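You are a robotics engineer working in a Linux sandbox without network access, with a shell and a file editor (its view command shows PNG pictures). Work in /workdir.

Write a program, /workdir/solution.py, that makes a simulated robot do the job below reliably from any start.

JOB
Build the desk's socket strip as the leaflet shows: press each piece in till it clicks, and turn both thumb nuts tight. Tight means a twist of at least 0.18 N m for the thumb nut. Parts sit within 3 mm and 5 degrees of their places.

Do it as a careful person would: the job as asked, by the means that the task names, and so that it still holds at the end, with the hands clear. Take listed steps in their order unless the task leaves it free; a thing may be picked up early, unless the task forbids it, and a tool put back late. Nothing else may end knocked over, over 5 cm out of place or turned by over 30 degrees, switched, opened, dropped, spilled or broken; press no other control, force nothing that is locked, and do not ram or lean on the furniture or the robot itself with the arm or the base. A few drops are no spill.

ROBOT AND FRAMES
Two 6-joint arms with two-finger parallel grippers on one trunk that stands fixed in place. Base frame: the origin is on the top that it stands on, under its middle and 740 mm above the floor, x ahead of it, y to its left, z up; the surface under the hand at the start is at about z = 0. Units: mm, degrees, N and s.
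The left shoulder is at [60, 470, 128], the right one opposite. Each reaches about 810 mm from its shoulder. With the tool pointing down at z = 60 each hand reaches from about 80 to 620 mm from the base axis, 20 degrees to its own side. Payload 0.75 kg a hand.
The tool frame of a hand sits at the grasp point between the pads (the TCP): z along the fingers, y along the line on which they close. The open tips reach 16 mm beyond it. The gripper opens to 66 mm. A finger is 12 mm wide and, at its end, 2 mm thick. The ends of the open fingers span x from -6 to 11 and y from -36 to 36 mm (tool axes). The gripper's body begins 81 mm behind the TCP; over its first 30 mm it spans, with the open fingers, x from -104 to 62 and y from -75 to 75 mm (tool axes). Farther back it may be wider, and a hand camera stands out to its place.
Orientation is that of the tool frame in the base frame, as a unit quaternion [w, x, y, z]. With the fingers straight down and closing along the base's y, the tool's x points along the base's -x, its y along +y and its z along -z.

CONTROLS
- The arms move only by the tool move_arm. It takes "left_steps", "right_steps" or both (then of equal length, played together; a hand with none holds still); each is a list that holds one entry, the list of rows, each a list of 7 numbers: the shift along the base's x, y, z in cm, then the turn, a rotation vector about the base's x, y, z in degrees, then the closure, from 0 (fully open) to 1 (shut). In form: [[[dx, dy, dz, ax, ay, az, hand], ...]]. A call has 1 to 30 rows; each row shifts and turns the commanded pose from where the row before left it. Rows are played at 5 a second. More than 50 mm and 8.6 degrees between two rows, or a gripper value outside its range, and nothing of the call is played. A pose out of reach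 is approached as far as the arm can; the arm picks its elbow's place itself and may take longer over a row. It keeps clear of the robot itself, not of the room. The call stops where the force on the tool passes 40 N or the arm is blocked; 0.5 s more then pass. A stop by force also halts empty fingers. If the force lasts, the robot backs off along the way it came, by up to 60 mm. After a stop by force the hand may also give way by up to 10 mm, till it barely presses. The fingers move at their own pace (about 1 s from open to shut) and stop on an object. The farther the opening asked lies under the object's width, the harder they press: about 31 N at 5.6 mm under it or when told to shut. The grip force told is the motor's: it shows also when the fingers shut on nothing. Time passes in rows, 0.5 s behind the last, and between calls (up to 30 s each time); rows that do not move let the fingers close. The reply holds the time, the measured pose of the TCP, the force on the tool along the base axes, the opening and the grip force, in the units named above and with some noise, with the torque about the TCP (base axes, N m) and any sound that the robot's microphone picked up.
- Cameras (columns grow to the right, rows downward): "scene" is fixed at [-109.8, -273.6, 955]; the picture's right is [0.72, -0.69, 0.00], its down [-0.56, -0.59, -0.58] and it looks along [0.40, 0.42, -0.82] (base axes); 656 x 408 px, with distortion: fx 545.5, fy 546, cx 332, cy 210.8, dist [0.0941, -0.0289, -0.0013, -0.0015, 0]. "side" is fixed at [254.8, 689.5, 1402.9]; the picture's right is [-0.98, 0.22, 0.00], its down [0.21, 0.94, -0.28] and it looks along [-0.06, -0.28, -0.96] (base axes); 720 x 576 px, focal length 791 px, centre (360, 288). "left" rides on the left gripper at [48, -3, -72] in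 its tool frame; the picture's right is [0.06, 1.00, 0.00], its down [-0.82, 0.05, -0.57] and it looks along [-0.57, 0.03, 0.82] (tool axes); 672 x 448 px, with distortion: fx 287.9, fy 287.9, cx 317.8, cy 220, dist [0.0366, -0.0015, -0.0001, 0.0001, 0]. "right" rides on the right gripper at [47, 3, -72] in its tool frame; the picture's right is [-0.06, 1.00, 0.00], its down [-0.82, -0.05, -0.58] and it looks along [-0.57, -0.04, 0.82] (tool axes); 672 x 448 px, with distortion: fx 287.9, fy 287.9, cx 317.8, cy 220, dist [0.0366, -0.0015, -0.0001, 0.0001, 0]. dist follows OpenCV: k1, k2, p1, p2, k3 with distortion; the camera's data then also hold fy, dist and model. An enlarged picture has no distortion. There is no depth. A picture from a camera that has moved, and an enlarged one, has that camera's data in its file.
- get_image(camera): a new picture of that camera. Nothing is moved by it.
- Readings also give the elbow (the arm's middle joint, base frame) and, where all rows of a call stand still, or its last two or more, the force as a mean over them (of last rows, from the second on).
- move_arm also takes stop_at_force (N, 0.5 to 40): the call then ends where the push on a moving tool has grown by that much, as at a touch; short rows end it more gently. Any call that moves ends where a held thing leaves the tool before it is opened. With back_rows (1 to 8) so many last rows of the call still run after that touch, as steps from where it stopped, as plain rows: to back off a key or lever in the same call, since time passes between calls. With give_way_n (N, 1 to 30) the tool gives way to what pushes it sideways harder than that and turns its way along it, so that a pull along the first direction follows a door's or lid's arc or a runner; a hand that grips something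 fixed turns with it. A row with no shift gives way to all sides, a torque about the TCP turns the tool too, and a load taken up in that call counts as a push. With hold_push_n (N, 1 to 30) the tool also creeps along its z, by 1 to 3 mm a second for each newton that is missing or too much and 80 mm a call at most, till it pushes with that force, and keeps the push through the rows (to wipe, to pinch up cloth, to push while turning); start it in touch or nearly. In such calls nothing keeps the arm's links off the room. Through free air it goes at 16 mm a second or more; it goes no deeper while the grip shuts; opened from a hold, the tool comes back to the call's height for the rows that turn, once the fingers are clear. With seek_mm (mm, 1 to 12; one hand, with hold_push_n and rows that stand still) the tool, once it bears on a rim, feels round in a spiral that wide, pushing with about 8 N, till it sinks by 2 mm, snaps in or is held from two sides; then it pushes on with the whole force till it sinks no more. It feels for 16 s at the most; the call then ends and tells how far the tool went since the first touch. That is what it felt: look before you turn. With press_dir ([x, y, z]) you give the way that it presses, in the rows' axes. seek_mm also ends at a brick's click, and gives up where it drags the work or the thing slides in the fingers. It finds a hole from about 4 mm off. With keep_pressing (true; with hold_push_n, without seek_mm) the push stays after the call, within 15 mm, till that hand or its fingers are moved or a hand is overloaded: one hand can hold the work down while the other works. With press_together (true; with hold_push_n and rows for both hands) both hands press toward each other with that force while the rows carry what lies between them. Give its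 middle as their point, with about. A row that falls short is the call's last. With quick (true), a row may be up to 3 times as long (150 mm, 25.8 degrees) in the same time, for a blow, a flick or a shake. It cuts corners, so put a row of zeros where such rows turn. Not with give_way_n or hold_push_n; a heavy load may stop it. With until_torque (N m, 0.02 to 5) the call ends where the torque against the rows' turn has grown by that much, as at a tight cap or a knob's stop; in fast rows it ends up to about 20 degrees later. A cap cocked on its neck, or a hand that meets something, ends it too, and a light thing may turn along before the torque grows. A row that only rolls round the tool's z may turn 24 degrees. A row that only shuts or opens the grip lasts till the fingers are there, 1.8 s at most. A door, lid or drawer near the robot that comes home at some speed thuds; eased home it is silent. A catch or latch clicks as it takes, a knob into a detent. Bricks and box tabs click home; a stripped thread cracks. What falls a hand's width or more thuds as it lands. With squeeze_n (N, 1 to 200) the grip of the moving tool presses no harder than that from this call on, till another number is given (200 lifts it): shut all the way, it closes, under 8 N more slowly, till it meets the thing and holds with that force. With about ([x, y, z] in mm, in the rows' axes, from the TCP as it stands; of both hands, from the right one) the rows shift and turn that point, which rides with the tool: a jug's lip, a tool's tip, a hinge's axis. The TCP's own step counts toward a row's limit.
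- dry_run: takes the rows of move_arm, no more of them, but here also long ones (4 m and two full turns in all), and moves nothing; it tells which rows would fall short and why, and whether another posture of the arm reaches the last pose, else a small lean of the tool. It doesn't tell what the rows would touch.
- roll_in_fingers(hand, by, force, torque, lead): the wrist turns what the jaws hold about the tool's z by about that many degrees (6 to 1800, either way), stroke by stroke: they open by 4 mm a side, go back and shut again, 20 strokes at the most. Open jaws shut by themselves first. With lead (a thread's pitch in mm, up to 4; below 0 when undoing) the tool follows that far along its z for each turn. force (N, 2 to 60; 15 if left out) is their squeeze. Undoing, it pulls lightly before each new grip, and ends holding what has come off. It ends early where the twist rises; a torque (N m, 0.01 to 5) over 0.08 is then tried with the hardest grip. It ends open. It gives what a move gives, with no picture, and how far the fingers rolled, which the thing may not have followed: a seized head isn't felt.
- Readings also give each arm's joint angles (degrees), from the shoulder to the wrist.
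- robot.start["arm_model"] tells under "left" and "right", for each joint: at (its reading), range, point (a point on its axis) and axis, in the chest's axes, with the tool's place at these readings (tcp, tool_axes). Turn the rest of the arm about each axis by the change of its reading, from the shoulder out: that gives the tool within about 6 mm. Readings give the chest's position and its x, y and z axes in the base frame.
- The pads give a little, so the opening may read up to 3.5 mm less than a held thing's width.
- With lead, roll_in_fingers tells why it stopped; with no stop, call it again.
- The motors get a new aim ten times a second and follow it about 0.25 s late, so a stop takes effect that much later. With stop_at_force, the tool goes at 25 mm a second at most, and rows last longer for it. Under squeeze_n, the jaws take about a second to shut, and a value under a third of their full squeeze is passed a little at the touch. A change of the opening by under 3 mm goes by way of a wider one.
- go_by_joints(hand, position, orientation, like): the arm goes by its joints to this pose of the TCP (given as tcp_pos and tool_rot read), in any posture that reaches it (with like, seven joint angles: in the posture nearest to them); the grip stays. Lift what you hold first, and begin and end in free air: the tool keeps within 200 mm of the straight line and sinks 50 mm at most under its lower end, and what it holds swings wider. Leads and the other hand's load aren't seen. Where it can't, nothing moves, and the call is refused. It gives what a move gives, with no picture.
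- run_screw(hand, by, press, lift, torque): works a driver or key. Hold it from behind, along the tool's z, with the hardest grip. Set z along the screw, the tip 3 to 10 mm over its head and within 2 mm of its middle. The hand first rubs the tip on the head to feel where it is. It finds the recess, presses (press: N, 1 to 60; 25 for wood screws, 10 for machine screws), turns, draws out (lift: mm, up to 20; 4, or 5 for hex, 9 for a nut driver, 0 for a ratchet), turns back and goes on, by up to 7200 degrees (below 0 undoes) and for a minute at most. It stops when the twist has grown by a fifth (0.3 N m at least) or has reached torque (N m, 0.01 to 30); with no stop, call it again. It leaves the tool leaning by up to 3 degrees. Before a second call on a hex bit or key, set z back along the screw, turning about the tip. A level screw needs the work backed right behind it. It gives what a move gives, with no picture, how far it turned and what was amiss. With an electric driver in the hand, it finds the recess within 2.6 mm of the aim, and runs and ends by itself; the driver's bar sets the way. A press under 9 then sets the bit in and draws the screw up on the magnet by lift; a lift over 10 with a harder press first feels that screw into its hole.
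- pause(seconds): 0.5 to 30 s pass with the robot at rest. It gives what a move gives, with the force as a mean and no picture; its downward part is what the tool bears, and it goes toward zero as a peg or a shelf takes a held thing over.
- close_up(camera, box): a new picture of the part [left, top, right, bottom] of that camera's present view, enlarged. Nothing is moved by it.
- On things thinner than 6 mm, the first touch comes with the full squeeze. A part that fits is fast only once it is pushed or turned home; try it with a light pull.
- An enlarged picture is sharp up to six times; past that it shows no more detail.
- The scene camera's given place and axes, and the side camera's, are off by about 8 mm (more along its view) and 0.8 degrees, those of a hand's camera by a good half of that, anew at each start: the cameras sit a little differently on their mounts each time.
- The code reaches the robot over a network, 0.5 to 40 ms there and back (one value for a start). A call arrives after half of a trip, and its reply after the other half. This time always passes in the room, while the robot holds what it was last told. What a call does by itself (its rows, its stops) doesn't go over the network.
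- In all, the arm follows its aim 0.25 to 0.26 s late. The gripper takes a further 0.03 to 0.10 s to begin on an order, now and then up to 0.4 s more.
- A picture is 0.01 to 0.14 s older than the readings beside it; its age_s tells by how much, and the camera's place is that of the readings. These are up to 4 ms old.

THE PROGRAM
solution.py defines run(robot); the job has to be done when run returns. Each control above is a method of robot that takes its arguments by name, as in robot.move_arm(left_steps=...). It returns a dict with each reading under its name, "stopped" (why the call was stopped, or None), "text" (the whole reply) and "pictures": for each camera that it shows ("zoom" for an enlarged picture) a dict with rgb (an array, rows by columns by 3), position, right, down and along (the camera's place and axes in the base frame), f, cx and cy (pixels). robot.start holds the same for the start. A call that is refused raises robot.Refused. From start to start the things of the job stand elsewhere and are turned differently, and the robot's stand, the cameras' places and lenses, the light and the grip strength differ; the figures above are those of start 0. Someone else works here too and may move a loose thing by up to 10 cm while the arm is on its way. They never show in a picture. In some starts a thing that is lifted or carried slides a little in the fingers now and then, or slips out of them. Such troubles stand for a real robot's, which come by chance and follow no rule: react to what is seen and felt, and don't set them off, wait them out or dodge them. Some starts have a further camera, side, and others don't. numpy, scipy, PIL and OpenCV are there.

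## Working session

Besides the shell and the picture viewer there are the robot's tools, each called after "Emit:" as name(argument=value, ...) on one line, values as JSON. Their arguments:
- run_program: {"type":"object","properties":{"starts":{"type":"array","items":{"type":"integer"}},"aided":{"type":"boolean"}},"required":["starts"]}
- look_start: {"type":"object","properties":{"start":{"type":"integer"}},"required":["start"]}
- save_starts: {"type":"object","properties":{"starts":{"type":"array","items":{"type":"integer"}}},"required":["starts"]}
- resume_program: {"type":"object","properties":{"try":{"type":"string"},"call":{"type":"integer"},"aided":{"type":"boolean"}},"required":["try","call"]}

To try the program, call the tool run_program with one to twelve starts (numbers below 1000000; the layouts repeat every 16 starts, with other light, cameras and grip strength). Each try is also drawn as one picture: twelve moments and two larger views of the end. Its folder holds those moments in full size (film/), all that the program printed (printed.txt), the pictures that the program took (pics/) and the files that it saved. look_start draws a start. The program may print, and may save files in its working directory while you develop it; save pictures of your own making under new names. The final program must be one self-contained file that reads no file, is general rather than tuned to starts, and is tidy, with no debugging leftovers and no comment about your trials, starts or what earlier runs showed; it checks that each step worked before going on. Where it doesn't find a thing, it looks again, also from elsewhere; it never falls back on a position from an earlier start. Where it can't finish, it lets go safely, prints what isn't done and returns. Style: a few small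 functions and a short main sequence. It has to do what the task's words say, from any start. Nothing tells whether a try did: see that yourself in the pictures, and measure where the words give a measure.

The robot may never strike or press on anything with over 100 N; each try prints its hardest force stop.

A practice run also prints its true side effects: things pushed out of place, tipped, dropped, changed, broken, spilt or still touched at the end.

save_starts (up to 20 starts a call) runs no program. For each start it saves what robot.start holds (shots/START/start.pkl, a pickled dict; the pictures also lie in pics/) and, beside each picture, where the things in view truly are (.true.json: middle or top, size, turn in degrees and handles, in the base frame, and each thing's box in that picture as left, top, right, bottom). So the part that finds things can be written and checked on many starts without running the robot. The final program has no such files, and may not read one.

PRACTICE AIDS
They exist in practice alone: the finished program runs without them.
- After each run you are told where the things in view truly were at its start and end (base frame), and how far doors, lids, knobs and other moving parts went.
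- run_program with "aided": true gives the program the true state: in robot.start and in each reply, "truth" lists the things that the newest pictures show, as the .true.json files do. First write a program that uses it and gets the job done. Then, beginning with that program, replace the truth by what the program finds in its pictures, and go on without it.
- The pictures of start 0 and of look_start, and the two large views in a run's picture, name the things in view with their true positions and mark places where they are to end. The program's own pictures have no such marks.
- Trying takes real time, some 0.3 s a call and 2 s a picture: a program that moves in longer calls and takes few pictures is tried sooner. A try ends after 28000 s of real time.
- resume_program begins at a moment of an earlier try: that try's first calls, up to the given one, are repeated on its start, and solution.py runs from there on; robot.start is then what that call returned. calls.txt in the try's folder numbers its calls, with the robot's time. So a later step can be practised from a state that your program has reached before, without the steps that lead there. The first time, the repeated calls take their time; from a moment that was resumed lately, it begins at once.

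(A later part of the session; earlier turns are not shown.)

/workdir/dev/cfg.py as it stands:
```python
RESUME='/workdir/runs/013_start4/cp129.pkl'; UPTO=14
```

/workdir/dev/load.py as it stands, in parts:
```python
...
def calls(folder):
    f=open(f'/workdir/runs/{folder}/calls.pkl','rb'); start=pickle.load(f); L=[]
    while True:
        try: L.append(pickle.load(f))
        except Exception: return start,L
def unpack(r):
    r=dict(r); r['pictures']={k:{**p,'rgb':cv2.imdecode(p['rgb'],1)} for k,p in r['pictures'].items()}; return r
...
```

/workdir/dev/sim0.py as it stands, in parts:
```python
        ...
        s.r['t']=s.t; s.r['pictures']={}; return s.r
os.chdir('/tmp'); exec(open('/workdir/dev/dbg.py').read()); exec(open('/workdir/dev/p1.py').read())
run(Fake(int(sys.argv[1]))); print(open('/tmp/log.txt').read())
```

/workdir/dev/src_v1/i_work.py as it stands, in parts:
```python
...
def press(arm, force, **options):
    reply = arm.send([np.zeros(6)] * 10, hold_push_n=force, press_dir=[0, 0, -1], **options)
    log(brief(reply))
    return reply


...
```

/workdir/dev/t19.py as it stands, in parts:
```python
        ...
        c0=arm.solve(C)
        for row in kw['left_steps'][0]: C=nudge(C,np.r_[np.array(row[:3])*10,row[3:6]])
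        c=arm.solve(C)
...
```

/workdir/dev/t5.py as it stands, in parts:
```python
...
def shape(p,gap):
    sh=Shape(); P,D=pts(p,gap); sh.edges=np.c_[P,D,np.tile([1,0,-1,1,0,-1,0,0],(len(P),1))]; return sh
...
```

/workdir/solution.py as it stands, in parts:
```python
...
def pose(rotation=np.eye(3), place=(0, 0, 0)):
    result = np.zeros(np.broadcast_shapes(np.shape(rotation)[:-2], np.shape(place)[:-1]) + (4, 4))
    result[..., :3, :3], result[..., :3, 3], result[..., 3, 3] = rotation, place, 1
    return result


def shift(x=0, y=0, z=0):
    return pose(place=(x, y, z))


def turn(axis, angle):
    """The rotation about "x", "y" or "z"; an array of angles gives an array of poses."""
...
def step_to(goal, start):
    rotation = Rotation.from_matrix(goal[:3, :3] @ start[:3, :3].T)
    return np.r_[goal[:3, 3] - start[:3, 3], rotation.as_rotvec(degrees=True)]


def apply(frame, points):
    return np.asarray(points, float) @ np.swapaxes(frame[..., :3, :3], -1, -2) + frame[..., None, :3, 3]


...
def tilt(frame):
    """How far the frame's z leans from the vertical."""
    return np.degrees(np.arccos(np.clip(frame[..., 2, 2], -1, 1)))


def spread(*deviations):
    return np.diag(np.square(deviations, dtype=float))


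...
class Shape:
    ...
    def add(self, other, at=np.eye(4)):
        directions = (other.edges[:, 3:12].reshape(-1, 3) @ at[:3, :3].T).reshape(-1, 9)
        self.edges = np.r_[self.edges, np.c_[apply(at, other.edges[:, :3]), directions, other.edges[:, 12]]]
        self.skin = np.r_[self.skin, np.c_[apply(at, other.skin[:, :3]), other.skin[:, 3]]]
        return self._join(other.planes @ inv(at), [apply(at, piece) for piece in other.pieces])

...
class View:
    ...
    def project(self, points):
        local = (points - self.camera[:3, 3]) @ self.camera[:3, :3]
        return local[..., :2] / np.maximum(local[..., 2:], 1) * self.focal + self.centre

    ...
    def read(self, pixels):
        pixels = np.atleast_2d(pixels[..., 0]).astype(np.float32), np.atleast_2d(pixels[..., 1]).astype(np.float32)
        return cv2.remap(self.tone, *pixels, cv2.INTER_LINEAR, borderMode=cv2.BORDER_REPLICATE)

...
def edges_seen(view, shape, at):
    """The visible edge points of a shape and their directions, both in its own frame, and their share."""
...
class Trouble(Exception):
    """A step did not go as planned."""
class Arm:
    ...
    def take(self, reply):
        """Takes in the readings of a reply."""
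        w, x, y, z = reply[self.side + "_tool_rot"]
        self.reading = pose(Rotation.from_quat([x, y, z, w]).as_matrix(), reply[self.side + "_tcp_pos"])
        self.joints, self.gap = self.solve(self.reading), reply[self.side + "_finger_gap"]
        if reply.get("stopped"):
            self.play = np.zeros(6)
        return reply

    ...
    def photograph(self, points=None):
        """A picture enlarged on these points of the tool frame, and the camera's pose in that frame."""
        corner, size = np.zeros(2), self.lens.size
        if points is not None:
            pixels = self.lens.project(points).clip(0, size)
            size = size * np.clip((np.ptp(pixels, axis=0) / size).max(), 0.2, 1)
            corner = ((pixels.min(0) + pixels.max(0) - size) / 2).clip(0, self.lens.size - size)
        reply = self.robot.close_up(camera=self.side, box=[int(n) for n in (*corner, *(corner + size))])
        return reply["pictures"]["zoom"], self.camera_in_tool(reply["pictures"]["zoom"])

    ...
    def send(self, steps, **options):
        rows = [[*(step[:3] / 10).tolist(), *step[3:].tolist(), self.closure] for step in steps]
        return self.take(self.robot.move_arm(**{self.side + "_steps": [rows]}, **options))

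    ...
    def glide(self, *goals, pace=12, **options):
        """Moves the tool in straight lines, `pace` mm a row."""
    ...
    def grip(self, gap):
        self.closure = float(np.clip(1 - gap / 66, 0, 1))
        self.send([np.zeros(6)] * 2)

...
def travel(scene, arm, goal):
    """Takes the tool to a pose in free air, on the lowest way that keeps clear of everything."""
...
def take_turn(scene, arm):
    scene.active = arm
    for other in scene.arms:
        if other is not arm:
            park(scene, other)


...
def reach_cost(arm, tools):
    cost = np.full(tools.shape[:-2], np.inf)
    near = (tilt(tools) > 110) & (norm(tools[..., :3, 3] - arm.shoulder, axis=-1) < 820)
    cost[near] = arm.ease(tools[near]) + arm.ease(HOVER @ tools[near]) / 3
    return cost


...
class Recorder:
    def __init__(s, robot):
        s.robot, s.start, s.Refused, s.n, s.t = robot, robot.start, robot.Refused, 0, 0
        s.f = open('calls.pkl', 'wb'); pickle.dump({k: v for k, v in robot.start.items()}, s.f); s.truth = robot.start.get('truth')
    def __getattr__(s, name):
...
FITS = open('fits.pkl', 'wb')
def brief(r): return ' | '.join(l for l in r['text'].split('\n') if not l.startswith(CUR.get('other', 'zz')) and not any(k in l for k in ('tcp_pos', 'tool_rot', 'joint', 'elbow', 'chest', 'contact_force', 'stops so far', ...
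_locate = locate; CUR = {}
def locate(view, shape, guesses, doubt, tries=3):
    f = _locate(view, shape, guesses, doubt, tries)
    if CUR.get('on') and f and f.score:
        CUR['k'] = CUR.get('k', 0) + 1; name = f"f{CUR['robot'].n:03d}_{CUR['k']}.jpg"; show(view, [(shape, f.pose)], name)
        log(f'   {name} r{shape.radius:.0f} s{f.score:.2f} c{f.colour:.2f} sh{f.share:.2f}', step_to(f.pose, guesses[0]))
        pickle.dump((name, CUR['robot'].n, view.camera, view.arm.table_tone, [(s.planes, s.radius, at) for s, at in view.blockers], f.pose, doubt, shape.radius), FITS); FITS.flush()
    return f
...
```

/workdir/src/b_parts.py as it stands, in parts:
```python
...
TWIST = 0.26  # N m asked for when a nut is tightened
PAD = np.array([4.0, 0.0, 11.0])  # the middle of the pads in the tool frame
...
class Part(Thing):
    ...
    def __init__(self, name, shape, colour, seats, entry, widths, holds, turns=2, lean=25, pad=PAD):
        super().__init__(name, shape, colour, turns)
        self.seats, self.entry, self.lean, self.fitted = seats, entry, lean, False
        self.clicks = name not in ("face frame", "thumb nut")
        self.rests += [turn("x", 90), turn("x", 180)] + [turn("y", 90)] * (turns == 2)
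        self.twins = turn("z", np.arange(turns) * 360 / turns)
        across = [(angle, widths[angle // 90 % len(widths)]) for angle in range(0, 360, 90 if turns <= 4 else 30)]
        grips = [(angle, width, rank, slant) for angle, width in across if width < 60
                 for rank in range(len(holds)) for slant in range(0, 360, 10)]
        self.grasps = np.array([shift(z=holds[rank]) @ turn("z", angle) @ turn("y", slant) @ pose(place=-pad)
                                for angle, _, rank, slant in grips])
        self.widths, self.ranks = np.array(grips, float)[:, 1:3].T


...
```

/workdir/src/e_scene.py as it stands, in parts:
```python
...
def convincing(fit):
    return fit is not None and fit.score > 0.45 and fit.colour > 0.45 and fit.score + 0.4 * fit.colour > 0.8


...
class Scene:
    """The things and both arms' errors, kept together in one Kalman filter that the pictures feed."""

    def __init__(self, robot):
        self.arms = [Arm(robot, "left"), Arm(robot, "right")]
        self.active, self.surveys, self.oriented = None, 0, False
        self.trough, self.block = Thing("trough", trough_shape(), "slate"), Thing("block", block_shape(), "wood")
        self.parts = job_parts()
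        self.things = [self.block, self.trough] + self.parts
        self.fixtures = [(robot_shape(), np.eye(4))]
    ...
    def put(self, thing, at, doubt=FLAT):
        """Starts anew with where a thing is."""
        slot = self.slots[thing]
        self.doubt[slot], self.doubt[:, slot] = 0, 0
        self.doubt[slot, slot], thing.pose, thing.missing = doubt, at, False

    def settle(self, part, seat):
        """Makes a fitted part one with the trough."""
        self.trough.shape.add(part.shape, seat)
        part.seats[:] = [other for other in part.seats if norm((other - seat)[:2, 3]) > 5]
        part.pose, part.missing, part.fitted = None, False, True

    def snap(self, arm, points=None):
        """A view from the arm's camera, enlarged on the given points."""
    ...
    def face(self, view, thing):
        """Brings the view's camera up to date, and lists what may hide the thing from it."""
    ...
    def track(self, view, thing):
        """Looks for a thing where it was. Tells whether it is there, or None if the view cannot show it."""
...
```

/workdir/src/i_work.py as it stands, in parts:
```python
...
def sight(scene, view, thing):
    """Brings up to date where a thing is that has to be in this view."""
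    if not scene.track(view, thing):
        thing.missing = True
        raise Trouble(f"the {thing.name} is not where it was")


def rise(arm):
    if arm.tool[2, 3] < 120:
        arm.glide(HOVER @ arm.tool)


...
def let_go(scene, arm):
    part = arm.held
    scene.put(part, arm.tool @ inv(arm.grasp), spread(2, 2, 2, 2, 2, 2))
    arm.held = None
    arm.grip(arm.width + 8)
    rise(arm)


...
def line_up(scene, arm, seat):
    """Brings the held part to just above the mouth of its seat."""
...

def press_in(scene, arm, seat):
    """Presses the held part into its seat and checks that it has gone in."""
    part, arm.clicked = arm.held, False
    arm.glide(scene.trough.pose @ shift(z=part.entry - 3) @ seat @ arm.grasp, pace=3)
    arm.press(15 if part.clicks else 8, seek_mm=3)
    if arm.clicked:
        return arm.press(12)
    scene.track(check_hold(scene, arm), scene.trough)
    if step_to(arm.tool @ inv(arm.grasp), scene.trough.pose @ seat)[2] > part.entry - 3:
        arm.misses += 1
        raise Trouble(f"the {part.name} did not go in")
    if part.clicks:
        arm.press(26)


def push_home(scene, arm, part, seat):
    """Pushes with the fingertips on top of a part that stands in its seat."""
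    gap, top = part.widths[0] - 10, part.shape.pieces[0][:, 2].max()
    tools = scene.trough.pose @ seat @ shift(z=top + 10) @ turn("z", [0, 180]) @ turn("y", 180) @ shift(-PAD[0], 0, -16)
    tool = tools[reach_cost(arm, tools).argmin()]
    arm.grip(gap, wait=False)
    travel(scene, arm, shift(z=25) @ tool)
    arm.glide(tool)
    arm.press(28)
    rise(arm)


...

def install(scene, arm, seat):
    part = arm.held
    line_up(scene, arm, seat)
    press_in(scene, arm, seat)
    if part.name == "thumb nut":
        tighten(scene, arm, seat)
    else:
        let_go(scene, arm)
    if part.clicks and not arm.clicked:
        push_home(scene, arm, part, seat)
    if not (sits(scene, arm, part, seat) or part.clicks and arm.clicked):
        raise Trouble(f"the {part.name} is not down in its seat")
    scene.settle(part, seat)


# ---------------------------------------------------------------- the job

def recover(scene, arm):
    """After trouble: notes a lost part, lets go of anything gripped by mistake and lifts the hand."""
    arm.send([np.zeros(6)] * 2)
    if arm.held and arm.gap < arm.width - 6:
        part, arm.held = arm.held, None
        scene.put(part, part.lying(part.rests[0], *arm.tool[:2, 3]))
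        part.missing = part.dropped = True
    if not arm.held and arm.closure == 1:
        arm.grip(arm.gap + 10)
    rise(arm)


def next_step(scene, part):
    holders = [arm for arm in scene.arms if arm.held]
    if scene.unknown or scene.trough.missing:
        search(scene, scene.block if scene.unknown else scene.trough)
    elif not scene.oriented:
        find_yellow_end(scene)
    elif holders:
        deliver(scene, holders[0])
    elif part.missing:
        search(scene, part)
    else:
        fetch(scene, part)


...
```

```bash
cd /workdir; python3 - <<'E'
f='src/i_work.py'; s=open(f).read()
a=s.index('def push_home'); b=s.index('# ---------------------------------------------------------------- the job')
s=s[:a]+'''def install(scene, arm, seat):
    part = arm.held
    line_up(scene, arm, seat)
    press_in(scene, arm, seat)
    part.seat, part.fitter = seat, arm
    let_go(scene, arm)


def come_down(scene, part, gap, tips):
    """Lowers the upright hand onto a part in its seat, till the fingertips are at `tips` in the part's frame."""
    arm, trough = part.fitter, scene.trough
    grasps = part.seat @ part.twins @ turn("y", 180) @ shift(-tips[0], 0, -tips[1] - 16)
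    grasp = grasps[reach_cost(arm, trough.pose @ grasps).argmin()]
    arm.grip(gap, wait=False)
    travel(scene, arm, shift(z=25) @ trough.pose @ grasp)
    sight(scene, scene.snap(arm), trough)
    arm.glide(shift(z=12) @ trough.pose @ grasp, trough.pose @ grasp, pace=6)
    scene.put(part, trough.pose @ part.seat)


def push_home(scene, part):
    come_down(scene, part, part.widths[0] - 10, (PAD[0], part.shape.pieces[0][:, 2].max() + 10))
    part.fitter.press(28)
    rise(part.fitter)


def tighten(scene, nut):
    """Runs a nut down its stud. Tells whether it ends up resisting the twist from the start of a new grip."""
    arm = nut.fitter
    for _ in range(10):
        come_down(scene, nut, 42, (0, 0))
        reply = arm.take(arm.robot.roll_in_fingers(hand=arm.side, by=720, lead=0.8, torque=TWIST))
        arm.grip(42)
        rise(arm)
        if "twist" in str(reply["stopped"]) and reply["fingers rolled"] < 60:
            return True
    return False


def sits(scene, part):
    """Tells from a picture whether a part is down in its seat."""
    view = scene.snap(part.fitter)
    scene.track(view, scene.trough)
    scene.face(view, part)
    guesses = [scene.trough.pose @ shift(z=height) @ part.seat for height in range(0, part.entry, 4)]
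    fit = locate(view, part.shape, guesses, spread(0.5, 0.5, 3, 1, 1, 1))
    if not convincing(fit):
        part.missing = part.dropped = True
        return False
    scene.put(part, fit.pose, spread(2, 2, 2, 2, 2, 2))
    return step_to(fit.pose, guesses[0])[2] < 2.5


def fasten(scene, part):
    """Makes a part fast that stands in its seat."""
    arm = part.fitter
    take_turn(scene, arm)
    if part.clicks and not arm.clicked:
        push_home(scene, part)
    fast = tighten(scene, part) if part.name == "thumb nut" else part.clicks and arm.clicked
    if not (sits(scene, part) or fast):
        part.seat = None
        raise Trouble(f"the {part.name} is not down in its seat")
    scene.settle(part)


'''+s[b:]
s=s.replace('''    elif part.missing:
''','''    elif part.seat is not None:
        fasten(scene, part)
    elif part.missing:
''')
open(f,'w').write(s)
def sub(f,a,b,n=1):
    s=open(f).read(); assert s.count(a)>=1,(f,a); open(f,'w').write(s.replace(a,b,n))
sub('src/e_scene.py','''    def settle(self, part, seat):
        """Makes a fitted part one with the trough."""
        self.trough.shape.add(part.shape, seat)
        part.seats[:] = [other for other in part.seats if norm((other - seat)[:2, 3]) > 5]''','''    def settle(self, part):
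        """Makes a fitted part one with the trough."""
        self.trough.shape.add(part.shape, part.seat)
        part.seats[:] = [other for other in part.seats if norm((other - part.seat)[:2, 3]) > 5]''')
sub('src/b_parts.py','''        self.seats, self.entry, self.lean, self.fitted = seats, entry, lean, False
        self.clicks = name not in ("face frame", "thumb nut")
''','''        self.seats, self.entry, self.lean, self.clicks = seats, entry, lean, name not in ("face frame", "thumb nut")
        self.seat, self.fitter, self.fitted = None, None, False  # where it has been put, and by which arm
''')
E
cat > dev/dbg.py <<'E'


# ---- development only
import pickle, time, traceback, sys
np.set_printoptions(suppress=True, linewidth=200, precision=1)
cv2.setNumThreads(1)
LOG = open('log.txt', 'w'); CUR = {}
def log(*a): print(*a, file=LOG, flush=True)
def brief(r, side):
    other = 'right' if side == 'left' else 'left'
    return ' | '.join(l for l in r['text'].split('\n') if not l.startswith(other) and not any(k in l for k in ('tcp_pos', 'tool_rot', 'joint', 'elbow', 'chest', 'contact_force', 'stops so far', 'finger_force', 'wrist_torque'))).replace('; the commanded pose is now the measured one', '').replace(' (the readings are from after the stop)', '').replace(side + '_', '').replace(f'the {side} tool went since the first touch', 'went').replace('it sank and bears again, or is held from two sides', 'sank').replace(f' ({side} hand)', '')
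class Recorder:
    def __init__(s, robot):
        s.robot, s.start, s.Refused, s.n, s.t = robot, robot.start, robot.Refused, 0, 0
        s.f = open('calls.pkl', 'wb'); pickle.dump({k: v for k, v in robot.start.items()}, s.f)
    def __getattr__(s, name):
        def call(**kw):
            r = getattr(s.robot, name)(**kw); s.n += 1; s.t = r.get('t', s.t)
            slim = dict(r); slim['pictures'] = {k: {**p, 'rgb': cv2.imencode('.png', p['rgb'])[1]} for k, p in r.get('pictures', {}).items()}
            pickle.dump((name, kw, slim), s.f); s.f.flush()
            if name != 'close_up' and (r.get('stopped') or 'heard' in r or 'hold_push_n' in kw or name != 'move_arm'):
                log(f'  #{s.n}', {k: v for k, v in kw.items() if k in ('hold_push_n', 'seek_mm', 'by')} or '', brief(r, kw.get('hand') or ('left' if 'left_steps' in kw else 'right')))
            return r
        return call
class Saver(pickle.Pickler):
    def persistent_id(s, o): return 'robot' if isinstance(o, Recorder) else ('cls', o.__name__) if o in [c for c in (Scene, Arm, Thing, Part, Shape, View) if c is o] else None
class Loader(pickle.Unpickler):
    def persistent_load(s, p): return CUR['robot'] if p == 'robot' else globals()[p[1]]
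def state_of(o, memo):
    if id(o) in memo: return memo[id(o)]
    if isinstance(o, Recorder): return ('@robot',)
    if isinstance(o, (Scene, Arm, Thing, Shape, View)):
        memo[id(o)] = r = ['@obj', type(o).__name__, {}]
        r[2].update({k: state_of(v, memo) for k, v in o.__dict__.items() if k != 'tone'}); return r
    if isinstance(o, dict): return ('@dict', [(state_of(k, memo), state_of(v, memo)) for k, v in o.items()])
    if type(o) in (list, tuple):
        memo[id(o)] = r = ['@' + type(o).__name__, []]; r[1] += [state_of(v, memo) for v in o]; return r
    return o
def object_of(o, memo):
    if not isinstance(o, (list, tuple)): return o
    if id(o) in memo: return memo[id(o)]
    if o[0] == '@robot': return CUR['robot']
    if o[0] == '@dict': return {object_of(k, memo): object_of(v, memo) for k, v in o[1]}
    if o[0] == '@obj':
        memo[id(o)] = r = object.__new__(globals()[o[1]]); r.__dict__.update({k: object_of(v, memo) for k, v in o[2].items()}); return r
    if o[0] == '@tuple': return tuple(object_of(v, memo) for v in o[1])
    memo[id(o)] = r = []; r += [object_of(v, memo) for v in o[1]]; return r
def checkpoint(scene):
    pickle.dump(state_of(scene, {}), open(f"cp{CUR['robot'].n}.pkl", 'wb'))
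def show(view, items, name):
    im = (255 * np.clip(np.exp(view.tone[..., :1] + np.dstack([-view.tone[..., 2] * 2 / 3, view.tone[..., 2] / 3 - view.tone[..., 1] / 2, view.tone[..., 2] / 3 + view.tone[..., 1] / 2])) * .5, 0, 1) ** .7).astype(np.uint8).copy()
    for (sh, T), col in zip(items, ((255, 0, 255), (0, 255, 255), (255, 255, 0))):
        for u in view.project(apply(T, edges_seen(view, sh, T)[0])): cv2.circle(im, tuple((u * 16).astype(int)), 10, col, -1, cv2.LINE_AA, 4)
    cv2.imwrite(name, im, [cv2.IMWRITE_JPEG_QUALITY, 85])
_locate = locate
def locate(view, shape, guesses, doubt, tries=3):
    f = _locate(view, shape, guesses, doubt, tries)
    if not CUR.get('quiet') and f and f.score and hasattr(view, 'arm'):
        CUR['k'] = CUR.get('k', 0) + 1; name = f"f{CUR['robot'].n:03d}_{CUR['k']}.jpg"; show(view, [(shape, f.pose)], name)
        who = [t.name for t in CUR['scene'].things if t.shape is shape][0]
        log(f'     {name} {who} s{f.score:.2f} c{f.colour:.2f} sh{f.share:.2f} m{f.merit:.1f}', step_to(f.pose, guesses[0]))
    return f
def where(t): return f'{t.name} ' + ('?' if t.pose is None else f'{t.pose[:3, 3]} yaw {np.degrees(np.arctan2(t.pose[1, 0], t.pose[0, 0])):.0f} tilt {tilt(t.pose):.0f}') + ' MISSING' * bool(t.missing)
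_find = Scene.find
def find(self, thing, views, *a):
    CUR['quiet'] = 1; r = _find(self, thing, views, *a); CUR['quiet'] = 0; log('  find', where(thing)); return r
Scene.find = find
def trace(name, after=None):
    inner = globals()[name]
    def outer(scene, *a):
        log(f" {name} #{CUR['robot'].n} t={CUR['robot'].t}", *[x.side if isinstance(x, Arm) else where(x) for x in a if isinstance(x, (Arm, Thing))])
        try: r = inner(scene, *a)
        except Exception as e:
            if not hasattr(e, 'told'): e.told = 1; log(f"!! #{CUR['robot'].n}", repr(e))
            raise
        if after: log('   ->', after(scene, r, *a))
        return r
    globals()[name] = outer
for name in 'search set_down put_back push_home tighten recover find_yellow_end'.split(): trace(name)
trace('fetch', lambda s, r, p: [(a.side, 'width', a.width, 'gap', a.gap, 'lean', round(180 - tilt(a.tool))) for a in s.arms if a.held])
trace('line_up', lambda s, r, a, seat: (step_to(inv(s.trough.pose) @ a.tool @ inv(a.grasp), seat), 'lean', round(180 - tilt(a.tool))))
trace('press_in', lambda s, r, a, seat: (step_to(inv(s.trough.pose) @ a.tool @ inv(a.grasp), seat), 'clicked', a.clicked))
trace('sits', lambda s, r, p: ('sits', p.name, r, step_to(inv(s.trough.pose) @ p.pose, p.seat)))
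_next = next_step
def next_step(scene, part):
    CUR['scene'] = scene; checkpoint(scene); log(f"== cp{CUR['robot'].n} cpu={time.process_time():.0f} {part.name}")
    if UPTO and scene.parts.index(part) >= UPTO: part.fitted = True; return
    _next(scene, part)
_run, _Scene = run, Scene
def run(robot):
    CUR['robot'] = robot = Recorder(robot)
    if RESUME:
        robot.n = int(RESUME.split('cp')[-1][:-4]); scene = object_of(pickle.load(open(RESUME, 'rb')), {})
        Scene.__init__ = lambda self, robot: self.__dict__.update(scene.__dict__)
    try: _run(robot)
    except Exception: log(traceback.format_exc()); raise
    log('END', robot.n, robot.t)
E
python3 - <<'E'
s=open('/workdir/dev/dbg.py').read()
a=s.index('class Saver'); b=s.index('def state_of'); open('/workdir/dev/dbg.py','w').write(s[:a]+s[b:])
E
echo "RESUME=None; UPTO=None" > dev/cfg.py; dev/build.sh dev/dbg.py dev/cfg.py; python3 -m pyflakes solution.py 2>&1 | head; cat > dev/t23.py <<'E'
# replays a recorded survey through the dev build, to catch plain errors
import sys,os,pickle; sys.path.insert(0,'/workdir/dev'); from load import calls,unpack
os.makedirs('/tmp/w',exist_ok=True); os.chdir('/tmp/w'); G={}; exec(compile(open('/workdir/solution.py').read(),'solution.py','exec'),G)
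class R:
    class Refused(Exception): pass
    def __init__(s,f): s.start,s.L=calls(f)
    def __getattr__(s,name):
        def c(**kw):
            while s.L[0][0]!=name: s.L.pop(0); print('skip')
            if len(s.L)<int(sys.argv[2]): raise SystemExit
            return unpack(s.L.pop(0)[2])
        return c
G['run'](R(sys.argv[1]))
E
python3 dev/t23.py 013_start0 55 | uniq -c; cut -c1-200 /tmp/w/log.txt
```

```text
1513 solution.py
python3.13: No module named pyflakes
      1 skip
      1 Trouble: the black switch module does not sit in the fingers as it should.
     12 skip
      1 Trouble: the black switch module does not sit in the fingers as it should.
      4 skip
== cp2 cpu=1 black switch module
 search #2 t=0 block ? MISSING
  find trough [280.5 244.5  14. ] yaw 91 tilt 0
  find block [357.2 -33.7  12. ] yaw -1 tilt 0
  find face frame [372.5 231.9   7.9] yaw 87 tilt 0
  find red socket module [224.7 497.2  16.9] yaw 76 tilt 0
  find green charging module [ 48.5 327.9  16.9] yaw -155 tilt 0
  find blue network module [344.3 584.2  17. ] yaw 164 tilt 0
  find yellow network insert [214.7  85.1  14.9] yaw 175 tilt 0
  find yellow network insert [193.4  10.8  14.9] yaw -25 tilt 0
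  find grey fuse module [404.4 475.8  17. ] yaw 6 tilt 0
  find white socket module [494.9 571.4  17. ] yaw 135 tilt 0
  find white charger [ 434.3 -154.1    9.4] yaw 120 tilt 90
  find black switch module [172.1 572.6  16.9] yaw 137 tilt 0
  find thumb nut [530.5 -49.1   7.9] yaw 3 tilt 0
  find thumb nut [446.4  17.7   7.9] yaw -2 tilt 0
  find black charger [ 243.1 -139.8    9.3] yaw -126 tilt 90
  find orange fuse carrier [377.2   6.8  14.9] yaw -2 tilt 0
== cp29 cpu=38 black switch module
 find_yellow_end #29 t=60.7
     f031_1.jpg trough s0.76 c0.91 sh0.55 m7.9 [ 5.9  2.6  3.2  0.1  0.9 -1.6]
== cp31 cpu=39 black switch module
 fetch #31 t=94.9 black switch module [171.4 573.3  16.9] yaw 137 tilt 0
     f033_2.jpg black switch module s0.74 c0.95 sh1.00 m5.4 [ 7.3 -0.   3.3 -0.1 -0.2  0.2]
     f033_3.jpg black switch module s0.68 c0.82 sh1.00 m4.1 [ 7.3  0.   3.1 -0.1  0.   0.2]
     f035_4.jpg black switch module s0.71 c0.85 sh1.00 m5.1 [1.4 0.8 0.7 0.2 0.1 0.1]
     f035_5.jpg black switch module s0.68 c0.77 sh1.00 m4.3 [1.5 0.8 0.6 0.1 0.2 0.1]
   -> [('left', 'width', np.float64(45.0), 'gap', 43.8, 'lean', 1)]
== cp38 cpu=39 black switch module
 recover #39 t=105.0 left
== cp41 cpu=39 black switch module
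     f042_6.jpg black switch module s0.54 c0.89 sh0.85 m2.5 [ 2.8 -0.3 -2.1  0.1  2.2 -0.7]
 line_up #42 t=113.2 left
     f044_7.jpg black switch module s0.54 c0.78 sh0.76 m1.2 [ -3.9   0.5 -11.3   0.    0.6  -0.7]
     f044_8.jpg trough s0.54 c0.76 sh0.33 m2.3 [ 0.5 -0.7  1.9 -0.3  1.   0.1]
     f050_9.jpg black switch module s0.14 c0.11 sh1.00 m-5.5 [ 1.4 -0.3 -7.7  1.4 -7.7  1.4]
     f050_10.jpg black switch module s0.32 c0.16 sh0.89 m-4.2 [-18.5  -2.6 -35.1  -8.4  69.4   1. ]
!! #50 Trouble('the black switch module does not sit in the fingers as it should')
 recover #50 t=143.1 left
== cp52 cpu=40 black switch module
```

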